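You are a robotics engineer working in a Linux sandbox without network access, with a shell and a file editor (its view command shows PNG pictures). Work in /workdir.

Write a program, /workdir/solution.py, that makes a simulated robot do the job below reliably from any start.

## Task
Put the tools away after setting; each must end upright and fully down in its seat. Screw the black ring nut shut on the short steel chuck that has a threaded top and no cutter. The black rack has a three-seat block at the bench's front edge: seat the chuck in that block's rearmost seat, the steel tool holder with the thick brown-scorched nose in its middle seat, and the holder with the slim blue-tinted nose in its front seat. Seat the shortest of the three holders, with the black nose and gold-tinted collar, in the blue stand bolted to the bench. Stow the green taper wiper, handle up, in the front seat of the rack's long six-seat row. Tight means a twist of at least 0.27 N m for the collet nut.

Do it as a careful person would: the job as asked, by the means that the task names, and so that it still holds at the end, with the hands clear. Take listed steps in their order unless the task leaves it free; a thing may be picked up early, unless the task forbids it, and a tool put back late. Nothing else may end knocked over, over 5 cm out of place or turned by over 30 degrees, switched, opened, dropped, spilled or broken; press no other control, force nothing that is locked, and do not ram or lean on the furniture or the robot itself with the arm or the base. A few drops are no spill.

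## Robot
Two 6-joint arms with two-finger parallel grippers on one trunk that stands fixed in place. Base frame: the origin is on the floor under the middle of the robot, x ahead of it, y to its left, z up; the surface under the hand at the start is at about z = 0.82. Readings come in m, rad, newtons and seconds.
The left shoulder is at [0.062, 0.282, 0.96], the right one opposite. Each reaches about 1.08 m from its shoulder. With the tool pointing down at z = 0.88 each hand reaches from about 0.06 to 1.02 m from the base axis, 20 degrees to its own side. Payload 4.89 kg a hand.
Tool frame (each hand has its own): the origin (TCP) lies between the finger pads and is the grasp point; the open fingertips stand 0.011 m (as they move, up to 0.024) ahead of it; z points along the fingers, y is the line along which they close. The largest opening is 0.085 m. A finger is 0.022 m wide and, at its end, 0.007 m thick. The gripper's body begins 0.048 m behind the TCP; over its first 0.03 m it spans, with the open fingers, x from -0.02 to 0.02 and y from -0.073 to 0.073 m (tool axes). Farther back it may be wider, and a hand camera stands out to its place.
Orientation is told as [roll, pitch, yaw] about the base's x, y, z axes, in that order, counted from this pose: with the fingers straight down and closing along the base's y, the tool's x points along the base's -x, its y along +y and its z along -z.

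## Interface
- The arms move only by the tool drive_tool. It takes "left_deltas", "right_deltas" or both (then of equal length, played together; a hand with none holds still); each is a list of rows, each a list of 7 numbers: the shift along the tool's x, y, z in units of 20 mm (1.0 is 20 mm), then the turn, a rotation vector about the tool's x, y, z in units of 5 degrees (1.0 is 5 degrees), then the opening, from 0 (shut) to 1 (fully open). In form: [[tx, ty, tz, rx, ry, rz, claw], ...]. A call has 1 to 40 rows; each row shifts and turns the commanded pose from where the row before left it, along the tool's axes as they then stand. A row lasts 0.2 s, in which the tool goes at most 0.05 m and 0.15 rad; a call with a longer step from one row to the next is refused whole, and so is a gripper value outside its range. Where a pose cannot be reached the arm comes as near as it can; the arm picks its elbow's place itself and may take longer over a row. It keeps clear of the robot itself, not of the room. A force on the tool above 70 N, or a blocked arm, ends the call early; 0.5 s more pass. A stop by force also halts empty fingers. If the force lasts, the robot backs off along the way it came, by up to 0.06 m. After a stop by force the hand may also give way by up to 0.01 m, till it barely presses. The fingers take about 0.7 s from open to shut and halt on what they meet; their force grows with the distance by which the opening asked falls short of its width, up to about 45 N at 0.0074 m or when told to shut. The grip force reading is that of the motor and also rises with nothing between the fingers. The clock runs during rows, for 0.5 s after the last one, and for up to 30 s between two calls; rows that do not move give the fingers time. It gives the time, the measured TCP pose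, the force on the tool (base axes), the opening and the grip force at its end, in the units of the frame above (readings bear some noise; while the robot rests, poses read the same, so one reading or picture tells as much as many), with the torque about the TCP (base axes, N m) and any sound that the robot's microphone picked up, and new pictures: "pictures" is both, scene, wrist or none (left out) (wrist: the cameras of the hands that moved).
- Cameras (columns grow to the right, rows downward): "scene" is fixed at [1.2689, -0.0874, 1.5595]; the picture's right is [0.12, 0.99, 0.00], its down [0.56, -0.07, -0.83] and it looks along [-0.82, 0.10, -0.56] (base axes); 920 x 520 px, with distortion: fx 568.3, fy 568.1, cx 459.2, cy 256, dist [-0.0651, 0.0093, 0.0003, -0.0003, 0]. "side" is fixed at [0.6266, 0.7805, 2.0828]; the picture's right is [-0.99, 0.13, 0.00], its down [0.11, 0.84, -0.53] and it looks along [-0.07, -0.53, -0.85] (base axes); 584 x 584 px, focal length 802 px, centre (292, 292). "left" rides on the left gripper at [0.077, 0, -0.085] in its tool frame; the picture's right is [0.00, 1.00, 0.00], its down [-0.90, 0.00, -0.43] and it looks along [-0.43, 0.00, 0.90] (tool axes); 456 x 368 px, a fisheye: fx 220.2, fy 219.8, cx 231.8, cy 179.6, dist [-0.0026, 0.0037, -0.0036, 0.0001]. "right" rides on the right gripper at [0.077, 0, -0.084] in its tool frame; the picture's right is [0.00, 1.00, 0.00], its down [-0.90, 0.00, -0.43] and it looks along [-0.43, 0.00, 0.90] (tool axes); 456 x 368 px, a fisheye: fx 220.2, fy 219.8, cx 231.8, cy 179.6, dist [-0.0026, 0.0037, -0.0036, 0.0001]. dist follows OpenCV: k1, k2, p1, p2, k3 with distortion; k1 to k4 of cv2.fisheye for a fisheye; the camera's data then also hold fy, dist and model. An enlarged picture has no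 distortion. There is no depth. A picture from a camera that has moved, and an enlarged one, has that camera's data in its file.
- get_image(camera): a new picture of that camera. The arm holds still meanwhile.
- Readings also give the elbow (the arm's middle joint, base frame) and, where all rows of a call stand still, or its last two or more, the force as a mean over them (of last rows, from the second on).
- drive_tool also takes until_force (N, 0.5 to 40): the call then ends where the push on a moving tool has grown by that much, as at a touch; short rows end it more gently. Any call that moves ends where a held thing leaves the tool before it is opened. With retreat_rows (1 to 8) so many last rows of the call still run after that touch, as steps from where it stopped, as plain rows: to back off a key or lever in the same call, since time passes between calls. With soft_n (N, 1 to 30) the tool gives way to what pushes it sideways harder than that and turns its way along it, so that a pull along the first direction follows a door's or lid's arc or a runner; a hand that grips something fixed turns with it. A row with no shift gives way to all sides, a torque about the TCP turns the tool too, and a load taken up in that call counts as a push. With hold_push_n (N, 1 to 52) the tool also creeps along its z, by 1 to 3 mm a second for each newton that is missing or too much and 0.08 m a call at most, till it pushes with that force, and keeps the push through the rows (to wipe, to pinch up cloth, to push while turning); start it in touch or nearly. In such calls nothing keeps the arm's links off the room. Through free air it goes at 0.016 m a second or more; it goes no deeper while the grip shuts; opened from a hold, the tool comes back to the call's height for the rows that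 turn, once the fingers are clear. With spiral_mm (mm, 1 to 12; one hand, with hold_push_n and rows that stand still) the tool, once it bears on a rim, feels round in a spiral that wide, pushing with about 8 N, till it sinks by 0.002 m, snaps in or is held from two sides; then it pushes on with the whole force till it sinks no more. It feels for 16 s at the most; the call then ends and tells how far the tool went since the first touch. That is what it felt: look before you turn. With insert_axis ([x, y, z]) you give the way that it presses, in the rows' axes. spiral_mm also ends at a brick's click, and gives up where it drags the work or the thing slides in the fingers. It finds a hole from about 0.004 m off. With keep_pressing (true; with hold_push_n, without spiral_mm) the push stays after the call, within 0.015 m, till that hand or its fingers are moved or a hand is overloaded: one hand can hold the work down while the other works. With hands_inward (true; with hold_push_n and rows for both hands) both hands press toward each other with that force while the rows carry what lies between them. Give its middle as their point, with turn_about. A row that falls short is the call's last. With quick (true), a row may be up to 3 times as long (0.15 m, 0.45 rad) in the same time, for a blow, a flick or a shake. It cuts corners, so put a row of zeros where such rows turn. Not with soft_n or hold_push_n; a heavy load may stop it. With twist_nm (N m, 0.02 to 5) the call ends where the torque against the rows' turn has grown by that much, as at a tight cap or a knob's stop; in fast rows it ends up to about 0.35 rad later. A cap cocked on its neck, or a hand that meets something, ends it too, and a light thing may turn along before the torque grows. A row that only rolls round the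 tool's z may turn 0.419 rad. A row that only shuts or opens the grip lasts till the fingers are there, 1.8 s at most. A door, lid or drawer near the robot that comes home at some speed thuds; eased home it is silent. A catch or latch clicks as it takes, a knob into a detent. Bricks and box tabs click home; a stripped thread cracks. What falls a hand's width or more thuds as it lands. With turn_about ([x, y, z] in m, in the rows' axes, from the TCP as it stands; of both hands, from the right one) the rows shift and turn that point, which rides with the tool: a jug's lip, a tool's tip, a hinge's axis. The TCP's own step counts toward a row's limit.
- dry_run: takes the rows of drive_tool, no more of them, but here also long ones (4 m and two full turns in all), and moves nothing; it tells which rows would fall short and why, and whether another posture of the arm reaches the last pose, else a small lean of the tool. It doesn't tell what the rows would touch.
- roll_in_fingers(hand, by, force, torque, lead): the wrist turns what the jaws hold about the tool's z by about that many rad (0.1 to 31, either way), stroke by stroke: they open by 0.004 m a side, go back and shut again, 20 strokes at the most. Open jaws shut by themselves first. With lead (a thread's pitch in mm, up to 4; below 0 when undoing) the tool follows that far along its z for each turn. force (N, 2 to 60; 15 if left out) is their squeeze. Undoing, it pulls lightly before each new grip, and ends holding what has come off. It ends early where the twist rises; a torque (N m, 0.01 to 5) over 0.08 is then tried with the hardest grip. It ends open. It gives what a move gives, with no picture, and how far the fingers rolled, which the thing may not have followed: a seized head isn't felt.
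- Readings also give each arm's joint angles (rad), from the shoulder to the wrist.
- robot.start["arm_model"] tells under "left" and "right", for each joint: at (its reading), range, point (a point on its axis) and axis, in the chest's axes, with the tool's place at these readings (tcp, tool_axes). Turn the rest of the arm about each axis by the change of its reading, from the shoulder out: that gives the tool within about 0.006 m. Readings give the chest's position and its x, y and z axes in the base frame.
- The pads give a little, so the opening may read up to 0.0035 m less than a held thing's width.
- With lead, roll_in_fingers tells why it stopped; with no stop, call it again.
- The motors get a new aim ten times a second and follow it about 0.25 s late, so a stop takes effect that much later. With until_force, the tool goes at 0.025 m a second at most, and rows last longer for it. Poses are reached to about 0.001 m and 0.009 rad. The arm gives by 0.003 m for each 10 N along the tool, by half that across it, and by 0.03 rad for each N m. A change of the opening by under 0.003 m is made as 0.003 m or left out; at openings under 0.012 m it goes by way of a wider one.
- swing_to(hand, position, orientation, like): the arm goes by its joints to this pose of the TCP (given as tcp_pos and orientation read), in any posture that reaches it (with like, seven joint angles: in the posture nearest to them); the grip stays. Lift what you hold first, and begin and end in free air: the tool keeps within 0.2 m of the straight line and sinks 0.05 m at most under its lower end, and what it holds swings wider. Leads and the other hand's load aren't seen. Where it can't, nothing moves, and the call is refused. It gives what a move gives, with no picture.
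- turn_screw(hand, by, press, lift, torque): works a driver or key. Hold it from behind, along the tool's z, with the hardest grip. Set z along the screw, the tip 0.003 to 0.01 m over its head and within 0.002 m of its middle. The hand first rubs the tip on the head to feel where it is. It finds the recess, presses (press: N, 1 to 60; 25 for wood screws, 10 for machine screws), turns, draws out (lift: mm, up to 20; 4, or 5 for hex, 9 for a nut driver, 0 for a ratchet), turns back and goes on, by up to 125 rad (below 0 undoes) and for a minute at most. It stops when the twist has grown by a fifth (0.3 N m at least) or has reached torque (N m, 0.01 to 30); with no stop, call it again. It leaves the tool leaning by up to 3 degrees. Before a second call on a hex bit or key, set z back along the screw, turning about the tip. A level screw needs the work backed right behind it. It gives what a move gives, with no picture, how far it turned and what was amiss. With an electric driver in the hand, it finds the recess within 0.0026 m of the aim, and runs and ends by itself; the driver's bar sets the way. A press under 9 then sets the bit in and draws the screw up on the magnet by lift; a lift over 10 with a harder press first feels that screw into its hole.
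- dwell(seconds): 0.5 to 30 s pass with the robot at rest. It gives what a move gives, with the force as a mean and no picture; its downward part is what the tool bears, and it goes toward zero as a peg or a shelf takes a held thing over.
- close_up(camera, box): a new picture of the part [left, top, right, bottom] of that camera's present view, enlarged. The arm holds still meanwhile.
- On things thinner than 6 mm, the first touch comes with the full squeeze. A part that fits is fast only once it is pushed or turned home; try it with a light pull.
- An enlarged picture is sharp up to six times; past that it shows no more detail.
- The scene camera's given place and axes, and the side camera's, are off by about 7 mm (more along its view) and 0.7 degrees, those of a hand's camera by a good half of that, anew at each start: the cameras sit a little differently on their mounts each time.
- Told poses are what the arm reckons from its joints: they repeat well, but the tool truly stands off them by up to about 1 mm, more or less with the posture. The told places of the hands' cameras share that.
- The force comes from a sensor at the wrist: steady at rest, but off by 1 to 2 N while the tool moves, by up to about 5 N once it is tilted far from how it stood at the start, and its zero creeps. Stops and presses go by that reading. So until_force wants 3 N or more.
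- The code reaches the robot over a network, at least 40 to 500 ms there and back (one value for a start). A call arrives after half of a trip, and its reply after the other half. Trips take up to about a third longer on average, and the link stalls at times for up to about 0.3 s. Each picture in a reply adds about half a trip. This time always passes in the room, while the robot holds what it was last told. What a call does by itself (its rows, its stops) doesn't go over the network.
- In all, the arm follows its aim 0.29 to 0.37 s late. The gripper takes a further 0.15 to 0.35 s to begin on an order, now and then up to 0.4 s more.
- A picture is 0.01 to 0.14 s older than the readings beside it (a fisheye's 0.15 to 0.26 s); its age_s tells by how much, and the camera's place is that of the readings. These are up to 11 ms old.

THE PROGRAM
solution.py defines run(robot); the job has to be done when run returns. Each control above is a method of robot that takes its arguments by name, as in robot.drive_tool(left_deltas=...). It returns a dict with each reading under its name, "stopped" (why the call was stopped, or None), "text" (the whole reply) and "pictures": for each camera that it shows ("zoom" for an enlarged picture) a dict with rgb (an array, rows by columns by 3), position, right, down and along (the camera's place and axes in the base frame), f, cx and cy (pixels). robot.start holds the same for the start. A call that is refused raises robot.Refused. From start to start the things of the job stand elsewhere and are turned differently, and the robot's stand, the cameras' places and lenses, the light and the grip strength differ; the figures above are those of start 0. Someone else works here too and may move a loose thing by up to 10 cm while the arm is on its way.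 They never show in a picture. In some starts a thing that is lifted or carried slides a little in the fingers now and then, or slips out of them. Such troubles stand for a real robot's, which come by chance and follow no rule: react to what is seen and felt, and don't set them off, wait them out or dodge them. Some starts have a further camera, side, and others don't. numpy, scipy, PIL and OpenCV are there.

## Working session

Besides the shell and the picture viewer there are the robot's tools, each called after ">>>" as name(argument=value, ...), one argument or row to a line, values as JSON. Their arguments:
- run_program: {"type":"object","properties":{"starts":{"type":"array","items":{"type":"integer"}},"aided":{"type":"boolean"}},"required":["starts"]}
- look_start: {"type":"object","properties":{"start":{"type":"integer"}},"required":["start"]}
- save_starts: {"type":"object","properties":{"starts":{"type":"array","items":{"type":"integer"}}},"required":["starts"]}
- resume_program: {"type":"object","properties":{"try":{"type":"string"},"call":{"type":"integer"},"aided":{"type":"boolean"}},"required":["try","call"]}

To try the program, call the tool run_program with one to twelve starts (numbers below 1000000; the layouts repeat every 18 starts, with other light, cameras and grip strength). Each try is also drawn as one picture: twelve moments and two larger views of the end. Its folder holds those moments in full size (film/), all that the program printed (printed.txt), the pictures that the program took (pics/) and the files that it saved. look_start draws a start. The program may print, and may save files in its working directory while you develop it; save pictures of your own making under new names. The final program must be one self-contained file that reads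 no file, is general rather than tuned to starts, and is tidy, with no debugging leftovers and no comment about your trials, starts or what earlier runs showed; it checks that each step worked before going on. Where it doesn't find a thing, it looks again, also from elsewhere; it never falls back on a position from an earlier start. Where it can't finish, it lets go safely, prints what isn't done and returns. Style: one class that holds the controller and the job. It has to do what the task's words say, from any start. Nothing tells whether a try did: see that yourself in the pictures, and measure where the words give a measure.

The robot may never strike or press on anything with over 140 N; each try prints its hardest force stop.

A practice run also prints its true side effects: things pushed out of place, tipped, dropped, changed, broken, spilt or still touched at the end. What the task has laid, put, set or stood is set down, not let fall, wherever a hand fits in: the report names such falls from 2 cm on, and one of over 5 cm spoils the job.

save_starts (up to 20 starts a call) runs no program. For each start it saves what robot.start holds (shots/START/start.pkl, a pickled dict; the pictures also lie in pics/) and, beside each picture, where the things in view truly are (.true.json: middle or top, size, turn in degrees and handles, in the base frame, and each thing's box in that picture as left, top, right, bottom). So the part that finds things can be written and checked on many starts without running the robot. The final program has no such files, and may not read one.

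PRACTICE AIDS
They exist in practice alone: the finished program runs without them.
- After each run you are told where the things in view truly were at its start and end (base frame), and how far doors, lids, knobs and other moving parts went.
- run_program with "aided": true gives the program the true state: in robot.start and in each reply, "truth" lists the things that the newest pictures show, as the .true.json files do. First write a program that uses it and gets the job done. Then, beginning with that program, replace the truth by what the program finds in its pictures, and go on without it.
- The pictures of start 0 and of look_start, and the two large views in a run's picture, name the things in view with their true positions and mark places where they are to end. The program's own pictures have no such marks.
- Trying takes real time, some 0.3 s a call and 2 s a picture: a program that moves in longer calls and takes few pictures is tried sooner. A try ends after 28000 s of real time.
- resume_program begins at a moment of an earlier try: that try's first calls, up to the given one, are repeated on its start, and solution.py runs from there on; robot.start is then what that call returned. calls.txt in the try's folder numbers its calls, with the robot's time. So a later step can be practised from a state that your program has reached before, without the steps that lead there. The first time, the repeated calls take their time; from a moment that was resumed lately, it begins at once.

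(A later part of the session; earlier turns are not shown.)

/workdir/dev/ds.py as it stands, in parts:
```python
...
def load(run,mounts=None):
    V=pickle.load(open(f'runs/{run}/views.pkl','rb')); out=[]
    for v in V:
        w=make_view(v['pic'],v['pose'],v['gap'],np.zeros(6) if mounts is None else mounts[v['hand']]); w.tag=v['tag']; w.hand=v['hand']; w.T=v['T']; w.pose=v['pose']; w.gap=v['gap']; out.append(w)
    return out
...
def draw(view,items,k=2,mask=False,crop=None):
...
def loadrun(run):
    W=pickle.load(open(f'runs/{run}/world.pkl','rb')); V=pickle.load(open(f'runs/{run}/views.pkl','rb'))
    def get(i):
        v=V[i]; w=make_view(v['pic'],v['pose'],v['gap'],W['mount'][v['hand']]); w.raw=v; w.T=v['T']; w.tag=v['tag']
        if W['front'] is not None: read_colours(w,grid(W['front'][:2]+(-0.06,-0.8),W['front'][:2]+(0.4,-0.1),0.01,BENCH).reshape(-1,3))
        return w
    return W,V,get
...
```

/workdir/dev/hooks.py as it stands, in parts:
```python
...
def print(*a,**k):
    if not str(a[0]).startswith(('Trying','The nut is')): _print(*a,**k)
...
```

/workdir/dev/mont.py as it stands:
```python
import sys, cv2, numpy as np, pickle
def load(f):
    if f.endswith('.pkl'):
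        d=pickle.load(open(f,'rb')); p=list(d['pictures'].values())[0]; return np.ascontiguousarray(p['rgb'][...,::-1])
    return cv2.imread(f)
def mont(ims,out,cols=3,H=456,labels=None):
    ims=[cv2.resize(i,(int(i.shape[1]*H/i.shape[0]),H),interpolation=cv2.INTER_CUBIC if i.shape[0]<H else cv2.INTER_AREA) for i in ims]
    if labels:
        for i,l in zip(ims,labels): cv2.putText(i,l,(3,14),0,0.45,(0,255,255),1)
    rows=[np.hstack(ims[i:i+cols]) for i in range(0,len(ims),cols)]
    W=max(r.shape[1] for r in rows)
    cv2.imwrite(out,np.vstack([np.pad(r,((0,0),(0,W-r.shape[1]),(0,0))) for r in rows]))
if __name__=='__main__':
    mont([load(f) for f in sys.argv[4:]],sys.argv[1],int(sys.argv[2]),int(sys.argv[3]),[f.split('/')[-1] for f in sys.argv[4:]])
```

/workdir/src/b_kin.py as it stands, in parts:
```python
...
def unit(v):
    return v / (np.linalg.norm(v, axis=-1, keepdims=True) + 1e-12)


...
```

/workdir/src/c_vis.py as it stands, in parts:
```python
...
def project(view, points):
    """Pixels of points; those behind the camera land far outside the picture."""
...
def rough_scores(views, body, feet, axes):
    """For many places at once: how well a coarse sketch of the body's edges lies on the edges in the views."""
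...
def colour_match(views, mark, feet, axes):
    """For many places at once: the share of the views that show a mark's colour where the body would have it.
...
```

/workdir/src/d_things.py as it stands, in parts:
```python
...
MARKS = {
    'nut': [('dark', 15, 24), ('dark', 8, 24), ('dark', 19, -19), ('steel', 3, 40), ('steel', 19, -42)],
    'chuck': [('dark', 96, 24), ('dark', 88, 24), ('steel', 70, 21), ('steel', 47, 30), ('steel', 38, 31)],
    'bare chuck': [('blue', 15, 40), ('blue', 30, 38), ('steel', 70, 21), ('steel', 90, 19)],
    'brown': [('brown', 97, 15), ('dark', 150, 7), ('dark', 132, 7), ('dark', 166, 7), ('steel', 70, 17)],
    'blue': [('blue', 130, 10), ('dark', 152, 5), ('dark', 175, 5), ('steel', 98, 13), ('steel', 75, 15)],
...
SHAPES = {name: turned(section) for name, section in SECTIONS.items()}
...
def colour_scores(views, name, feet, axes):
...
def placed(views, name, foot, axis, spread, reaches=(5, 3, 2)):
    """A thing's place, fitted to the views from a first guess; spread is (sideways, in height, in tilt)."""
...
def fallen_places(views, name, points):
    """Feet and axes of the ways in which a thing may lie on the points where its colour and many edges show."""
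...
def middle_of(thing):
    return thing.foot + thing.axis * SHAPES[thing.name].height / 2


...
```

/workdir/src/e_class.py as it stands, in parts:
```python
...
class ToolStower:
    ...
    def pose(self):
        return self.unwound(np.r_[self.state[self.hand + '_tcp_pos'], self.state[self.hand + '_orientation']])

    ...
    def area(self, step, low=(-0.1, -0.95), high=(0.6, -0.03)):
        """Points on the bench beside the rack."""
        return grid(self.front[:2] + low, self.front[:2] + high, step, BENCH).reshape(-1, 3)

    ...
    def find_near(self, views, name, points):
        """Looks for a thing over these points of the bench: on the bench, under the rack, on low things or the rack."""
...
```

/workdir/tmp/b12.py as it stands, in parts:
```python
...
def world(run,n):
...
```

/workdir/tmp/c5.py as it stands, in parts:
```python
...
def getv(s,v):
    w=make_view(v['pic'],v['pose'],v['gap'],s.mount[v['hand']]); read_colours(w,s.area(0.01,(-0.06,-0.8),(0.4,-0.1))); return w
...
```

```bash
cd /workdir; grep -v "^   #" runs/021_start1/log.txt | grep -n "" | sed -n 60,200p | cut -c1-220
```

```text
60:#129 look 36 stow<f
61:#129 seated chuck True 0.55 [-0.1 -0.5  0.4] err [-0.9  0.   0.2] tilt 0.4 true 0
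62:#132 look 37 look_around<locate
63:#134 look 38 look_around<locate
64:#134 located brown [ 0.524 -0.465  0.82 ] [0. 0. 1.] 0.43 err [ 1.2 -0.3 -0. ] tilt 0.0 true 0
65:#137 look 39 recheck<recheck
66:#137 recheck brown [-0.  -0.2 -0. ] err [ 1.2 -0.5 -0. ] tilt 0.0 true 0
67:#139 look 40 recheck<recheck
68:#139 recheck brown [0.2 0.1 0. ] err [ 1.3 -0.4 -0. ] tilt 0.0 true 0
69:#143 look 41 look_at_held<look_at_held
70:#143 held brown shift [-0.9  1.7  1.3] turn 0.9 err [1.4 0.1 0.2] tilt 0.7 true 0
71:#146 look 42 look_at_held<look_at_held
72:#146 held brown shift [-0.6 -0.8  0.4] turn 0.5 err [1.4 0.8 0.1] tilt 0.2 true 1
73:#151 look 43 stow<f
74:#151 seated brown True 0.43 [-0.1  1.4 -0.5] err [0.9 0.4 0.1] tilt 0.8 true 0
75:#153 look 44 look_around<locate
76:#155 look 45 look_around<locate
77:#155 located blue [ 0.507 -0.244  0.82 ] [0. 0. 1.] 0.45 err [1.5 0.1 0.5] tilt 0.0 true 0
78:#158 look 46 recheck<recheck
79:#158 recheck blue [-0.1 -0.2 -0. ] err [ 1.4 -0.1  0.5] tilt 0.0 true 0
80:#160 look 47 recheck<recheck
81:#160 recheck blue [ 0.1 -0.3  0. ] err [ 1.4 -0.4  0.5] tilt 0.0 true 0
82:#164 look 48 look_at_held<look_at_held
83:#164 held blue shift [-0.4  1.  -0.1] turn 0.6 err [1.4 0.5 0.2] tilt 0.6 true 0
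84:#166 MISHAP DROP blue
85:#170 look 49 look_around<locate
86:#172 look 50 look_around<locate
87:#174 look 51 look_around<locate
88:#176 look 52 look_around<locate
89:#176 located blue [ 0.537 -0.305  0.852] [ 0.424 -0.906 -0.01 ] 0.48 err [ 1.8  0.2 -0.9] tilt 90.6 true 90
90:#179 look 53 recheck<recheck
91:#179 recheck blue [-0.1 -0.4 -0. ] err [ 1.8 -0.2 -0.9] tilt 90.6 true 90
92:#181 look 54 recheck<recheck
93:#181 recheck blue [ 0.   0.1 -0. ] err [ 1.8 -0.1 -0.9] tilt 90.6 true 90
94:#186 look 55 look_at_held<look_at_held
95:#186 held blue shift [-41.2   0.2  53.6] turn 43.3 err [ 3.3 -5.1 -6.8] tilt 47.0 true 43
96:#189 look 56 look_at_held<look_at_held
97:#189 held blue shift [-0.  -0.3  4. ] turn 3.0 err [ 4.6 -4.3 -4.5] tilt 2.7 true 4
98:#194 look 57 look_around<locate
99:#196 look 58 look_around<locate
100:#196 located blue [ 0.557 -0.32   0.82 ] [0. 0. 1.] 0.46 err [ 1.6 -0.2  0.5] tilt 0.0 true 0
101:#199 look 59 recheck<recheck
102:#199 recheck blue [ 0.2 -0.5 -0. ] err [ 1.8 -0.8  0.5] tilt 0.0 true 0
103:#201 look 60 recheck<recheck
104:#201 recheck blue [-0.2  0.1 -0. ] err [ 1.6 -0.7  0.5] tilt 0.0 true 0
105:#205 look 61 look_at_held<look_at_held
106:#205 held blue shift [0.4 0.5 0.5] turn 0.9 err [1.3 0.6 0.8] tilt 0.7 true 1
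107:#206 MISHAP the blue-nosed holder slipped in the fingers
108:#210 look 62 look_around<locate
109:#212 look 63 look_around<locate
110:#214 look 64 look_around<locate
111:#216 look 65 look_around<locate
112:#216 located blue [ 0.594 -0.371  0.852] [ 0.488 -0.873 -0.012] 0.43 err [ 1.   0.1 -0.9] tilt 90.7 true 90
113:#219 look 66 recheck<recheck
114:#219 recheck blue [ 0.1  0.2 -0. ] err [ 1.2  0.3 -0.9] tilt 90.7 true 90
115:#221 look 67 recheck<recheck
116:#221 recheck blue [-0.  -0.5 -0. ] err [ 1.1 -0.2 -0.9] tilt 90.7 true 90
117:#226 look 68 look_at_held<look_at_held
118:#226 held blue shift [-40.3   1.1  55.9] turn 42.2 err [ 6.8 -6.1 -8.6] tilt 51.8 true 45
119:#229 look 69 look_at_held<look_at_held
120:#229 held blue shift [0.  0.5 0.6] turn 0.5 err [  8.6 -11.6   0.2] tilt 0.8 true 7
121:#234 look 70 look_around<locate
122:#236 look 71 look_around<locate
123:#236 located blue [ 0.586 -0.38   0.82 ] [0. 0. 1.] 0.43 err [ 1.3 -0.3  0.5] tilt 0.0 true 0
124:#239 look 72 recheck<recheck
125:#239 recheck blue [ 0.2 -0.4  0. ] err [ 1.6 -0.8  0.5] tilt 0.0 true 0
126:#241 look 73 recheck<recheck
127:#241 recheck blue [-0.3  0.3 -0. ] err [ 1.3 -0.5  0.5] tilt 0.0 true 0
128:#245 look 74 look_at_held<look_at_held
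129:#245 held blue shift [-1.4  1.   0. ] turn 0.8 err [1.4 0.3 0.4] tilt 0.6 true 0
130:#248 look 75 look_at_held<look_at_held
131:#248 held blue shift [-1.8 -1.5  1.7] turn 1.2 err [ 0.4 -0.3  1.2] tilt 1.3 true 1
132:#253 look 76 stow<f
133:#253 seated blue True 0.40 [ 1.2  1.8 -1. ] err [1.6 0.1 0.1] tilt 0.9 true 0
134:#255 look 77 look_around<locate
135:#257 look 78 look_around<locate
136:#257 located black [ 0.497 -0.11   0.82 ] [0. 0. 1.] 0.47 err [ 1.8 -0.2 -0. ] tilt 0.0 true 0
137:#260 look 79 recheck<recheck
138:#260 recheck black [ 0.2 -0.2 -0. ] err [ 2.  -0.5 -0. ] tilt 0.0 true 0
139:#262 look 80 recheck<recheck
140:#262 recheck black [-0.1  0.4  0. ] err [ 1.9 -0.1 -0. ] tilt 0.0 true 0
141:#266 look 81 look_at_held<look_at_held
142:#266 held black shift [-0.4  0.5 -0.4] turn 0.4 err [1.7 0.2 0.4] tilt 0.6 true 1
143:#269 MISHAP DROP black
144:#273 look 82 look_around<locate
145:#275 look 83 look_around<locate
146:#278 look 84 look_from<overview
147:#280 look 85 look_from<overview
148:#282 look 86 look_from<overview
149:#284 look 87 look_from<overview
150:#286 look 88 look_from<overview
151:#288 look 89 look_around<locate
152:#290 look 90 look_around<locate
153:#290 located black [0.622 0.247 1.058] [ 0.821 -0.449  0.353] 0.25 err [153.3 461.  233.2] tilt 69.3 true 90
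154:#294 look 91 recheck<recheck
155:#294 recheck FAILED black err [153.3 461.  233.2] tilt 69.3 true 90
156:#294 MISHAP the black-nosed holder has moved
157:#299 look 92 look_around<locate
158:#301 look 93 look_around<locate
159:#303 look 94 look_around<locate
160:#305 look 95 look_around<locate
161:#309 look 96 look_from<overview
162:#311 look 97 look_from<overview
163:#313 look 98 look_from<overview
164:#315 look 99 look_from<overview
165:#317 look 100 look_from<overview
166:#319 look 101 look_around<locate
167:#321 look 102 look_around<locate
168:#321 located black [0.62  0.225 1.069] [0.999 0.037 0.027] 0.24 err [165.1 477.2 218.6] tilt 88.5 true 90
169:#325 look 103 recheck<recheck
170:#325 recheck FAILED black err [165.1 477.2 218.6] tilt 88.5 true 90
171:#325 MISHAP the black-nosed holder has moved
172:#330 look 104 look_around<locate
173:#332 look 105 look_around<locate
174:#335 look 106 look_around<locate
175:#338 look 107 look_around<locate
176:#342 look 108 look_from<overview
177:#344 look 109 look_from<overview
178:#346 look 110 look_from<overview
179:#348 look 111 look_from<overview
180:#350 look 112 look_from<overview
181:#352 look 113 look_around<locate
182:#354 look 114 look_around<locate
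183:#356 look 115 look_around<locate
184:#358 look 116 look_around<locate
185:#360 look 117 look_around<locate
186:#362 look 118 look_around<locate
187:#365 look 119 look_around<wider_looks
188:#367 look 120 look_around<wider_looks
189:#369 look 121 look_around<locate
190:#371 look 122 look_around<locate
191:#373 look 123 look_around<wider_looks
192:#375 look 124 look_around<wider_looks
193:#378 look 125 look_from<overview
194:#380 look 126 look_from<overview
195:#382 look 127 look_from<overview
196:#384 look 128 look_from<overview
197:#387 look 129 look_around<wider_looks
198:#391 MISHAP the arm got stuck on its way
199:#409 MISHAP the arm got stuck on its way
200:#431 MISHAP the arm got stuck on its way
```

```bash
cd /workdir; cat tmp/c10.py tmp/b12.py tmp/c5.py; cat dev/ds.py
```

```text
exec(open('tmp/c5.py').read().split('cases=[]')[0])
for run,name,a,b in (('017_start2','black',210,212),('017_start2','black',212,217),('017_start2','black',217,219),('017_start3','black',98,103),('017_start3','black',96,98),('017_start12','black',106,111)):
    V=pickle.load(open(f'runs/{run}/views.pkl','rb')); s=world(run,V[a]['n']); views=[getv(s,v) for v in V[a:b]]
    c=np.array(V[a+1]['T'][name]['centre']); t0=time.time()
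    p=grid(c-0.17,c+0.17,0.003,BENCH).reshape(-1,3) if b-a==2 else s.area(0.004,high=(0.6,0.25))
    t=s.find_near(views,name,p)
    print(run,a,'MISS' if not t else 'err %.0f tilt %.0f e%.2f s%.2f'%(np.linalg.norm(middle_of(t)-c)*1000,np.degrees(np.arccos(t.axis[2])),t.edges,t.score),t and middle_of(t),'%.0fs'%(time.time()-t0),flush=True)
import pickle,time,sys
exec(open('solution.py').read().split('import pickle, traceback')[0])
exec(open('dev/st0.py').read())
np.set_printoptions(suppress=True,precision=3,linewidth=200)
def world(run,n):
    W=pickle.load(open(f'runs/{run}/world.pkl','rb')); V=pickle.load(open(f'runs/{run}/views.pkl','rb'))
    v=[v for v in V if v['n']>=n][0]
    st=dict(ST)
    for h in HANDS: st[h+'_tcp_pos']=v['pose'][:3]; st[h+'_orientation']=v['pose'][3:]; st[h+'_finger_gap']=0.05
    s=ToolStower(SimpleNamespace(start=st)); s.__dict__.update(W); s.hand=v['hand']
    stand=s.seats['black']
    s.fixtures=np.vstack([solid(np.r_[s.front[:2], BENCH], *box) for box in RACK]+[grid(stand - 0.056, stand + 0.056, 0.008, BENCH + 0.014).reshape(-1, 3),skin('stand', stand, UP)])
    s.things={k:SimpleNamespace(name=k,foot=t['foot'],axis=t['axis']) for k,t in v['things'].items()}; s.map_obstacles(); return s
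if __name__=='__main__':
  for run,n,name in (('015_start7',280,'blue'),('015_start3',352,'wiper'),('015_start5',172,'brown'),('015_start5',231,'blue')):
    s=world(run,n); th=s.things[name]; t=time.time(); r=s.plan_righting(th); print(run,name,th.foot,th.axis,r[0],r[1],r[2] is not None and np.degrees(r[2][3:]),'%.1fs'%(time.time()-t))
    short,heights=FALLEN_GRIPS[name]; t=time.time(); r=s.plan_any_grasp(th,heights,[short,short+0.006],range(30,151,15)); print('   drag',r[0],r[1],r[2] is not None and (np.degrees(r[2][3:]),(r[2][:3]-th.foot)@th.axis),'%.1fs'%(time.time()-t))
import glob,os
exec(open('tmp/b12.py').read().split("if __name__")[0])
def getv(s,v):
    w=make_view(v['pic'],v['pose'],v['gap'],s.mount[v['hand']]); read_colours(w,s.area(0.01,(-0.06,-0.8),(0.4,-0.1))); return w
cases=[]
for d in sorted(glob.glob('runs/01[3-7]_*')):
    if not os.path.exists(d+'/world.pkl'): continue
    V=pickle.load(open(d+'/views.pkl','rb')); seen=set()
    for i,v in enumerate(V[:-1]):
        if v['tag']=='look_around<locate' and V[i+1]['tag']==v['tag'] and V[i-1]['tag']!=v['tag']:
            for name in ('chuck','brown','blue','black','wiper','nut'):
                t=V[i+1]['T'].get(name)
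                if t and 60<t['tilt']<120 and 0.83<t['centre'][2]<0.86 and not (name=='nut' and 'chuck' in V[i+1]['things']):
                    c=np.array(t['centre']); key=(name,*np.round(c[:2],1))
                    ok=all(np.dot(unit(c-u['pic']['position']),u['pic']['along'])>0.75 for u in V[i:i+2])
                    if ok and key not in seen: seen.add(key); cases.append((d[5:],i,name,c))
pickle.dump(cases,open('tmp/lying.pkl','wb')); print(len(cases))
import pickle,sys,time,glob
sys.path.insert(0,'dev')
from mont import mont
exec(''.join(open(f).read() for f in sorted(glob.glob('src/[a-d]_*.py'))))
def load(run,mounts=None):
    V=pickle.load(open(f'runs/{run}/views.pkl','rb')); out=[]
    for v in V:
        w=make_view(v['pic'],v['pose'],v['gap'],np.zeros(6) if mounts is None else mounts[v['hand']]); w.tag=v['tag']; w.hand=v['hand']; w.T=v['T']; w.pose=v['pose']; w.gap=v['gap']; out.append(w)
    return out
def tr(T,n,z): t=T[n]; return np.array([*t.get('centre',t.get('top'))[:2],z])
def draw(view,items,k=2,mask=False,crop=None):
    im=view.rgb[...,::-1].copy()
    im=(255*(im/255)**0.7).astype('u1')
    if mask: im[view.free<0.5,2]=120
    im=cv2.resize(im,None,fx=k,fy=k,interpolation=cv2.INTER_CUBIC)
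    allp=[]
    for body,foot,axis in items:
        frame,out,up=facing_frame(view,foot,axis)
        e=outline(body,out,up,6/k*np.hypot(out,up)/view.focal[0]); px,_=edge_pixels(view,foot,frame,e); allp.append(px)
        for p,w in zip(px,e[:,6]):
            q=((p+.5)*k-.5); cv2.circle(im,(int(q[0]*16),int(q[1]*16)),10,(0,255,0) if w>0.5 else (0,200,255),-1,cv2.LINE_AA,4)
    if crop:
        P=np.vstack(allp); c=(P.min(0)+P.max(0))/2*k; r=max((P.max(0)-P.min(0)).max()*k*0.6,20)
        im=cv2.getRectSubPix(im,(int(2*r),int(2*r)),tuple(map(float,c)))
    return im
RUNS=[f'008_start{s}' for s in (0,1,2,7,11,14,17,30)]
def loadrun(run):
    W=pickle.load(open(f'runs/{run}/world.pkl','rb')); V=pickle.load(open(f'runs/{run}/views.pkl','rb'))
    def get(i):
        v=V[i]; w=make_view(v['pic'],v['pose'],v['gap'],W['mount'][v['hand']]); w.raw=v; w.T=v['T']; w.tag=v['tag']
        if W['front'] is not None: read_colours(w,grid(W['front'][:2]+(-0.06,-0.8),W['front'][:2]+(0.4,-0.1),0.01,BENCH).reshape(-1,3))
        return w
    return W,V,get
np.set_printoptions(suppress=True,linewidth=200,precision=3)
```

```bash
cd /workdir; cat > tmp/d1.py <<'E'
exec(open('dev/ds.py').read())
W,V,get=loadrun('021_start1')
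ims=[]
for i in (82,83,84,85,86,87,88,89,90):
    v=get(i); print(i,v.tag,v.pose[:3],v.T['black'].get('centre'),v.T['black'].get('tilt'))
    im=draw(v,[],k=1) if False else (255*(v.rgb[...,::-1]/255)**0.7).astype('u1').copy()
    c=project(v,np.array(V[90]['T']['black']['centre']))
    cv2.circle(im,tuple(int(x) for x in c.clip(-999,999)),6,(0,0,255),1)
    ims.append(im)
cv2.imwrite('tmp/m.png',np.vstack([np.hstack(ims[i:i+3]) for i in (0,3,6)]))
E
python tmp/d1.py; grep -n "#26[6-9]\|#27[0-5]" runs/021_start1/log.txt | cut -c1-200
```

```text
82 look_around<locate [ 0.527 -0.048  1.054] [0.532, -0.249, 0.852] 90
83 look_around<locate [ 0.528 -0.152  1.031] [0.532, -0.249, 0.852] 90
84 look_from<overview [ 0.565 -0.027  1.209] [0.532, -0.249, 0.852] 90
85 look_from<overview [ 0.602 -0.227  1.21 ] [0.532, -0.249, 0.852] 90
86 look_from<overview [ 0.584 -0.457  1.21 ] [0.532, -0.249, 0.852] 90
87 look_from<overview [ 0.393 -0.376  1.209] [0.532, -0.249, 0.852] 90
88 look_from<overview [ 0.392 -0.077  1.209] [0.532, -0.249, 0.852] 90
89 look_around<locate [0.699 0.1   1.2  ] [0.532, -0.249, 0.852] 90
90 look_around<locate [0.581 0.137 1.2  ] [0.532, -0.249, 0.852] 90
322:#266 look 81 look_at_held<look_at_held
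323:#266 held black shift [-0.4  0.5 -0.4] turn 0.4 err [1.7 0.2 0.4] tilt 0.6 true 1
324:   #267 t542 r 7  [0.4939, -0.1097, 1.0095] [  0.2 -44.9 -10.3] F [0.6, -0.8, -10.7] T [0.09, -0.02, 0.01] gap 0.0339 33.2 
325:   #268 t544 r 5  [0.5782, -0.0614, 1.009] [  0.1 -44.8 -10.3] F [0.1, -1.3, -0.9] T [0.14, -0.06, 0.09] gap 0.0464 0.0  heard: thud
326:   #269 t546 r 1  [0.5782, -0.0616, 1.0085] [  0.1 -44.9 -10.3] F [-0.1, -0.9, -0.7] T [0.1, -0.07, 0.05] gap 0.0 25.3 
327:#269 MISHAP DROP black
328:   #271 t549 r 1  [0.5782, -0.0616, 1.0085] [  0.1 -44.9 -10.3] F [0.3, -0.8, -0.7] T [0.1, -0.01, 0.03] gap 0.0496 0.1 
329:   #272 t551 r 7  [0.5272, -0.048, 1.0538] [  0.2 -19.9 -15.6] F [0.1, -0.4, -1.3] T [0.04, -0.04, -0.02] gap 0.0496 0.0 
330:#273 look 82 look_around<locate
331:   #274 t555 r 15  [0.5283, -0.1522, 1.0313] [ -0.4 -35.2  59.9] F [-0.6, -0.3, 0.9] T [-0.02, -0.02, -0.06] gap 0.0496 0.2 
332:#275 look 83 look_around<locate
```

View /workdir/tmp/m.png

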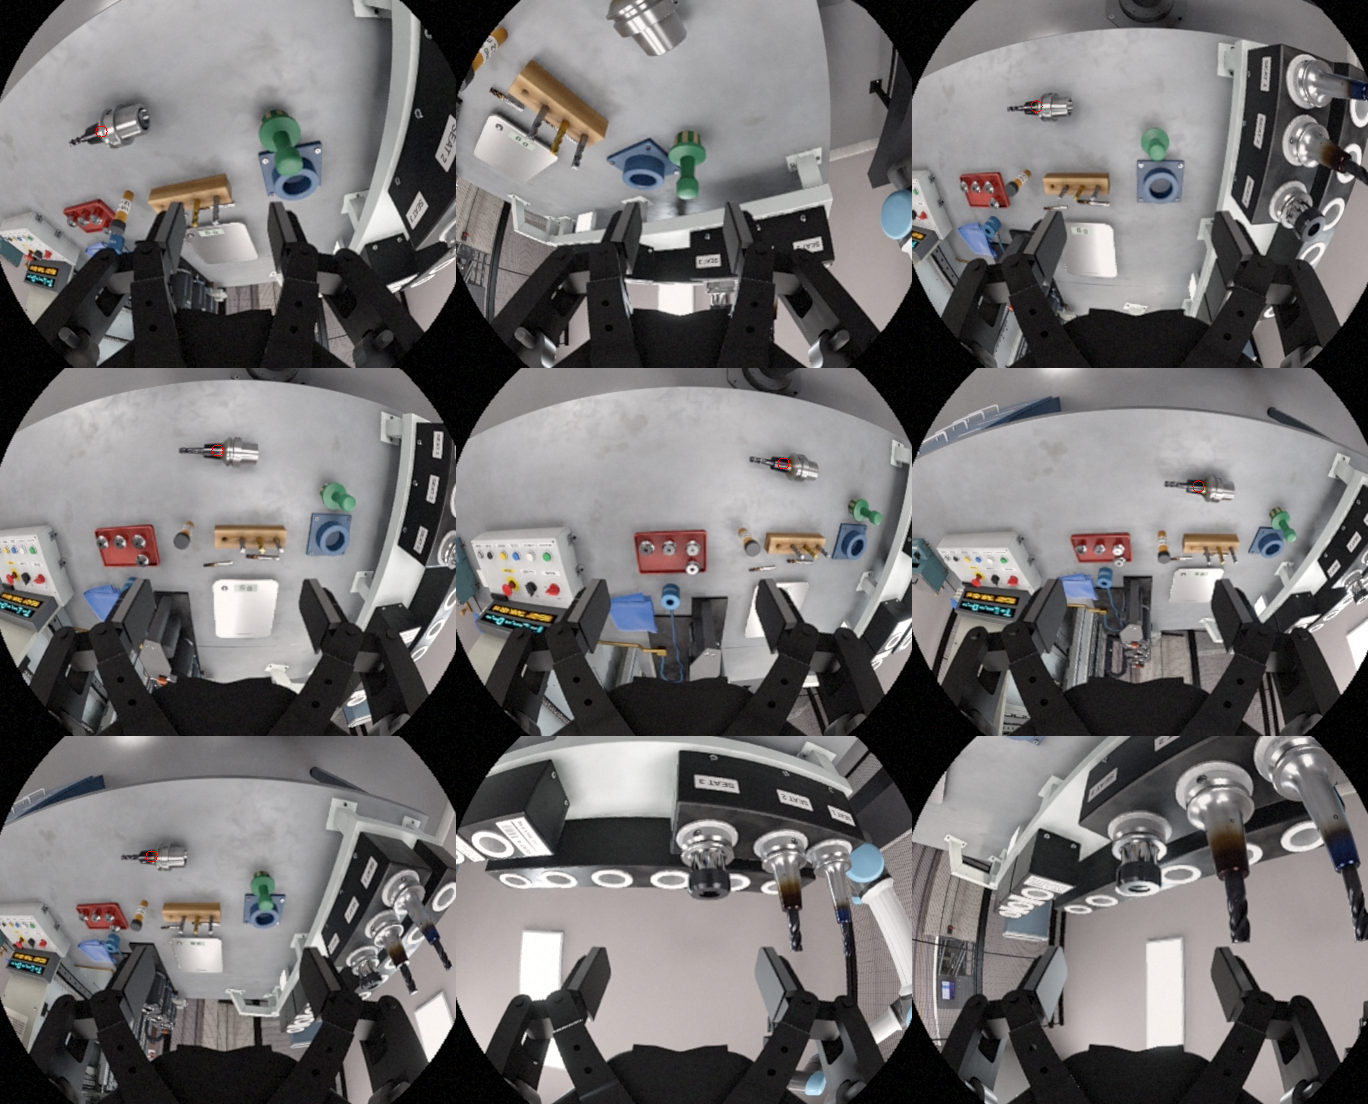

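```bash
cd /workdir; sed -i 's/ToolStower(SimpleNamespace(start=st))/ToolStower(SimpleNamespace(start=st,Refused=KeyError))/' tmp/b12.py; cat > tmp/d2.py <<'E'
exec(open('tmp/c5.py').read().split('cases=[]')[0])
run='021_start1'; name='black'
V=pickle.load(open(f'runs/{run}/views.pkl','rb')); s=world(run,V[84]['n']); views=[getv(s,v) for v in V[84:89]]
c=np.array(V[90]['T'][name]['centre']); print(V[90]['T'][name])
ax=np.array([0.02,-1,0.]); 
t=placed(views,name,c-ax*0.077,unit(ax),(0.008,0.008,0.15),(10,6,3,2)); print(t.foot,t.axis,t.edges,colour_scores(views,name,t.foot[None],t.axis[None]),[colour_match(views,m,t.foot[None],t.axis[None]) for m in MARKS[name]])
points = s.area(0.004, high=(0.6, 0.25)); strips = np.array_split(points[np.argsort(points[:, 1])], 4)
for st in strips:
    st=st[st[:,0]>s.front[0]-0.075]
    feet,axes=fallen_places(views,name,st)
    d=np.linalg.norm(feet-t.foot,axis=1)+0.05*np.linalg.norm(axes-t.axis,axis=1)
    print(st[:,1].min(),st[:,1].max(),len(feet),d.min())
    cs=colour_scores(views,name,feet,axes); i=np.argsort(d)[:5]; print(' near',d[i],cs[i],(cs>0).sum(),np.sort(cs)[::-1][[0,100,1000,min(len(cs)-1,15000)]])
    rs=rough_scores(views,SHAPES[name],feet[i],axes[i]); print(' rough',rs)
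    r=s.find_near(views,name,st); print(' ->',r and (middle_of(r),r.axis,r.edges,r.score))
ims=[np.hstack([v.rgb[...,::-1],cv2.cvtColor((v.colours['dark']*255).astype('u1'),cv2.COLOR_GRAY2BGR)]) for v in views[:3]]
cv2.imwrite('tmp/m.png',np.vstack(ims))
E
python tmp/d2.py
```

```text
{'name': 'tool holder', 'centre': [0.532, -0.249, 0.852], 'size': [0.063, 0.063, 0.154], 'yaw': -4.0, 'tilt': 90, 'foot_top_z': [0.811, 0.892]}
[ 0.538 -0.172  0.853] [-0.068 -0.997 -0.021] 0.45349455209622785 [0.786] [array([0.98]), array([0.573]), array([0.98]), array([0.557]), array([0.98])]
-0.7467645543485918 -0.4467645543485915 100000 0.29245492734829204
 near [0.292 0.293 0.293 0.295 0.296] [0. 0. 0. 0. 0.] 82917 [0.963 0.96  0.947 0.796]
 rough [0.265 0.259 0.329 0.299 0.27 ]
 -> None
-0.4467645543485915 -0.14676455434859126 100000 0.0042654193990260235
 near [0.004 0.005 0.006 0.006 0.006] [0.683 0.765 0.645 0.595 0.761] 93638 [0.972 0.969 0.966 0.905]
 rough [0.37  0.453 0.314 0.303 0.427]
 -> None
-0.14676455434859126 0.153235445651409 87840 0.1784375752420807
 near [0.178 0.179 0.18  0.18  0.18 ] [0. 0. 0. 0. 0.] 45858 [0.654 0.61  0.571 0.505]
 rough [0.204 0.148 0.176 0.16  0.208]
 -> None
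0.153235445651409 0.4532354456514093 100000 0.43723181579670156
 near [0.437 0.442 0.464 0.465 0.467] [0.549 0.514 0.614 0.638 0.637] 92569 [0.971 0.96  0.91  0.721]
 rough [0.189 0.171 0.171 0.2   0.181]
 -> (array([0.681, 0.247, 1.052]), array([ 0.633,  0.767, -0.102]), np.float64(0.3659074396701457), np.float64(0.2807389338110479))
```

View /workdir/tmp/m.png

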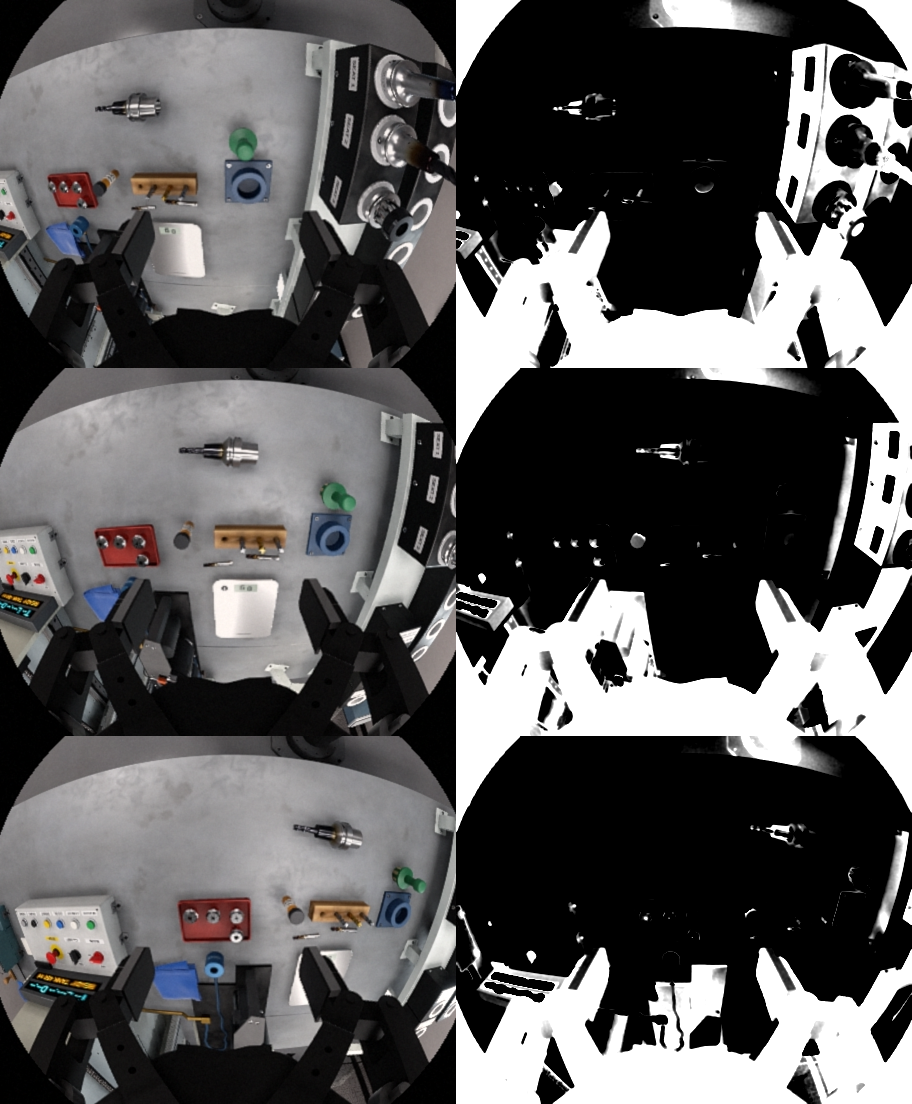

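```bash
cd /workdir; awk '/#386 /,/#412 /' runs/021_start1/log.txt | cut -c1-260; cat tmp/c6b.txt | head -70
```

```text
   #386 t933 r 4  [0.4663, 0.2794, 1.1895] [  0.2 -49.8   1.4] F [0.2, -1.1, -0.6] T [0.13, -0.03, 0.08] gap 0.0851 0.0 
#387 look 129 look_around<wider_looks
   #388 t935 r 5  [0.4661, 0.2794, 1.2315] [  0.2 -49.7   1.4] F [-0.6, -0.8, -0.7] T [0.11, -0.13, 0.03] gap 0.0851 0.0 
   #389 t936 r 1  [0.4662, 0.2796, 1.2057] [  0.3 -49.8   1.3] F [-0.2, -1.3, -0.9] T [0.15, -0.1, 0.1] gap 0.0851 0.0 
   #390 t937 r 1  [0.4669, 0.2797, 1.1787] [  0.3 -49.8   1.3] F [-0.3, -0.3, -0.3] T [0.04, -0.05, 0.0] gap 0.0851 0.0 
   #391 t938 r 1  [0.4665, 0.2798, 1.1648] [  0.3 -49.8   1.3] F [0.6, -0.7, -0.9] T [0.09, -0.02, 0.03] gap 0.0851 0.1 
#391 MISHAP the arm got stuck on its way
   #393 t940 r 1  [0.4664, 0.2798, 1.1647] [  0.2 -49.8   1.4] F [0.2, -0.3, -1.4] T [0.06, -0.11, -0.01] gap 0.0851 0.2 
   #394 t941 r 7  [0.4518, 0.2786, 1.1771] [  0.2 -49.8   1.4] F [0.3, -0.7, -0.5] T [0.08, -0.01, 0.02] gap 0.0851 0.0 
   #395 t942 r 1  [0.4649, 0.2794, 1.1666] [  0.2 -49.7   1.4] F [0.4, -1.1, -0.9] T [0.12, -0.03, 0.08] gap 0.0851 0.0 
   #396 t943 r 1  [0.4737, 0.2801, 1.1589] [  0.2 -49.8   1.4] F [0.4, -0.6, -0.5] T [0.08, 0.01, 0.01] gap 0.0851 0.0 
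   #397 t944 r 1  [0.4773, 0.2798, 1.1553] [ -0.1 -49.8   1.4] F [-2.1, -0.3, 1.1] T [0.03, -0.04, -0.06] gap 0.0851 0.2 
   #399 t947 r 1  [0.4772, 0.2798, 1.1553] [ -0.1 -49.9   1.4] F [-2.4, 0.3, 0.9] T [-0.01, -0.09, -0.11] gap 0.0851 0.1 
   #400 t948 r 7  [0.4519, 0.2791, 1.1777] [  0.2 -49.8   1.4] F [0.6, -1.0, -0.4] T [0.12, 0.04, 0.05] gap 0.0851 0.1 
   #401 t949 r 1  [0.4644, 0.2795, 1.1662] [  0.2 -49.8   1.4] F [-0.4, -0.7, -1.5] T [0.09, -0.17, 0.01] gap 0.0851 0.1 
   #402 t950 r 1  [0.4778, 0.28, 1.1555] [  0.  -49.8   1.4] F [-1.6, 0.6, 1.0] T [-0.05, -0.03, -0.14] gap 0.0851 0.0 
   #403 t951 r 1  [0.4872, 0.2803, 1.1474] [ -0.1 -49.8   1.4] F [-0.7, 1.2, 0.5] T [-0.03, -0.03, -0.05] gap 0.0851 0.0 
   #404 t952 r 1  [0.4912, 0.2802, 1.1439] [ -0.2 -49.8   1.5] F [-1.0, 1.3, 0.8] T [-0.05, -0.06, -0.06] gap 0.0851 0.0 
   #406 t954 r 1  [0.4912, 0.2802, 1.1438] [ -0.3 -49.8   1.5] F [-1.0, 1.2, 0.7] T [-0.04, -0.06, -0.04] gap 0.0851 0.1 
   #407 t956 r 7  [0.4516, 0.2787, 1.1776] [  0.2 -49.8   1.4] F [0.4, -0.6, -0.7] T [0.09, -0.03, 0.0] gap 0.0851 0.0 
   #408 t957 r 5  [0.4516, 0.2788, 1.1774] [  0.2 -49.8   1.4] F [0.4, -0.8, -0.6] T [0.1, -0.02, 0.02] gap 0.0851 0.0 
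   #409 t958 r 1  [0.4517, 0.2786, 1.1677] [  0.2 -49.8   1.4] F [0.9, -0.9, -0.4] T [0.11, 0.07, 0.05] gap 0.0851 0.1 
#409 MISHAP the arm got stuck on its way
   #411 t960 r 1  [0.4517, 0.2787, 1.168] [  0.2 -49.8   1.4] F [0.8, -0.6, -0.1] T [0.08, 0.08, 0.02] gap 0.0851 0.1 
   #412 t961 r 7  [0.4475, 0.2788, 1.1712] [  0.2 -49.8   1.4] F [0.0, -0.3, -1.2] T [0.06, -0.1, -0.01] gap 0.0851 0.1 
014_start2 68 nut err 1 tilt 92 e0.49 s0.47 | false 0.26 2s
014_start4 63 nut err 45 tilt 89 e0.28 s0.25 | false 0.18 2s
015_start0 72 blue err 1 tilt 90 e0.49 s0.45 | false 0.10 1s
015_start3 48 brown err 1 tilt 102 e0.47 s0.44 | false 0.09 5s
015_start3 105 wiper err 2 tilt 102 e0.50 s0.46 | false 0.12 2s
015_start5 66 blue err 2 tilt 90 e0.47 s0.40 | false 0.17 2s
015_start7 43 nut err 2 tilt 91 e0.55 s0.53 | false 0.30 2s
016_start16 30 chuck err 4 tilt 90 e0.47 s0.44 | false 0.11 3s
017_start12 67 brown err 1 tilt 90 e0.49 s0.43 | false 0.12 4s
017_start12 104 black err 1 tilt 90 e0.48 s0.38 | false 0.20 4s
017_start12 146 wiper err 1 tilt 77 e0.56 s0.54 | false 0.12 2s
017_start2 53 chuck err 6 tilt 91 e0.37 s0.36 | false 0.19 4s
017_start2 123 brown err 2 tilt 90 e0.40 s0.37 | false 0.12 1s
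017_start2 141 brown err 2 tilt 91 e0.40 s0.38 | false 0.07 3s
017_start2 182 blue MISS | false 0.15 8s
017_start2 210 black MISS | false 0.11 13s
017_start3 60 brown err 1 tilt 91 e0.51 s0.40 | false 0.14 4s
017_start3 129 wiper err 2 tilt 90 e0.46 s0.44 | false 0.11 2s
017_start7 32 nut err 2 tilt 91 e0.59 s0.55 | false 0.36 2s
017_start7 53 nut err 1 tilt 91 e0.58 s0.55 | false 0.28 1s
017_start7 91 blue err 2 tilt 83 e0.49 s0.40 | false 0.09 1s
017_start9 36 nut err 190 tilt 90 e0.34 s0.30 | false 0.29 2s
017_start9 62 brown err 2 tilt 91 e0.42 s0.38 | false 0.10 4s
017_start9 98 blue err 2 tilt 90 e0.44 s0.41 | false 0.11 1s
```

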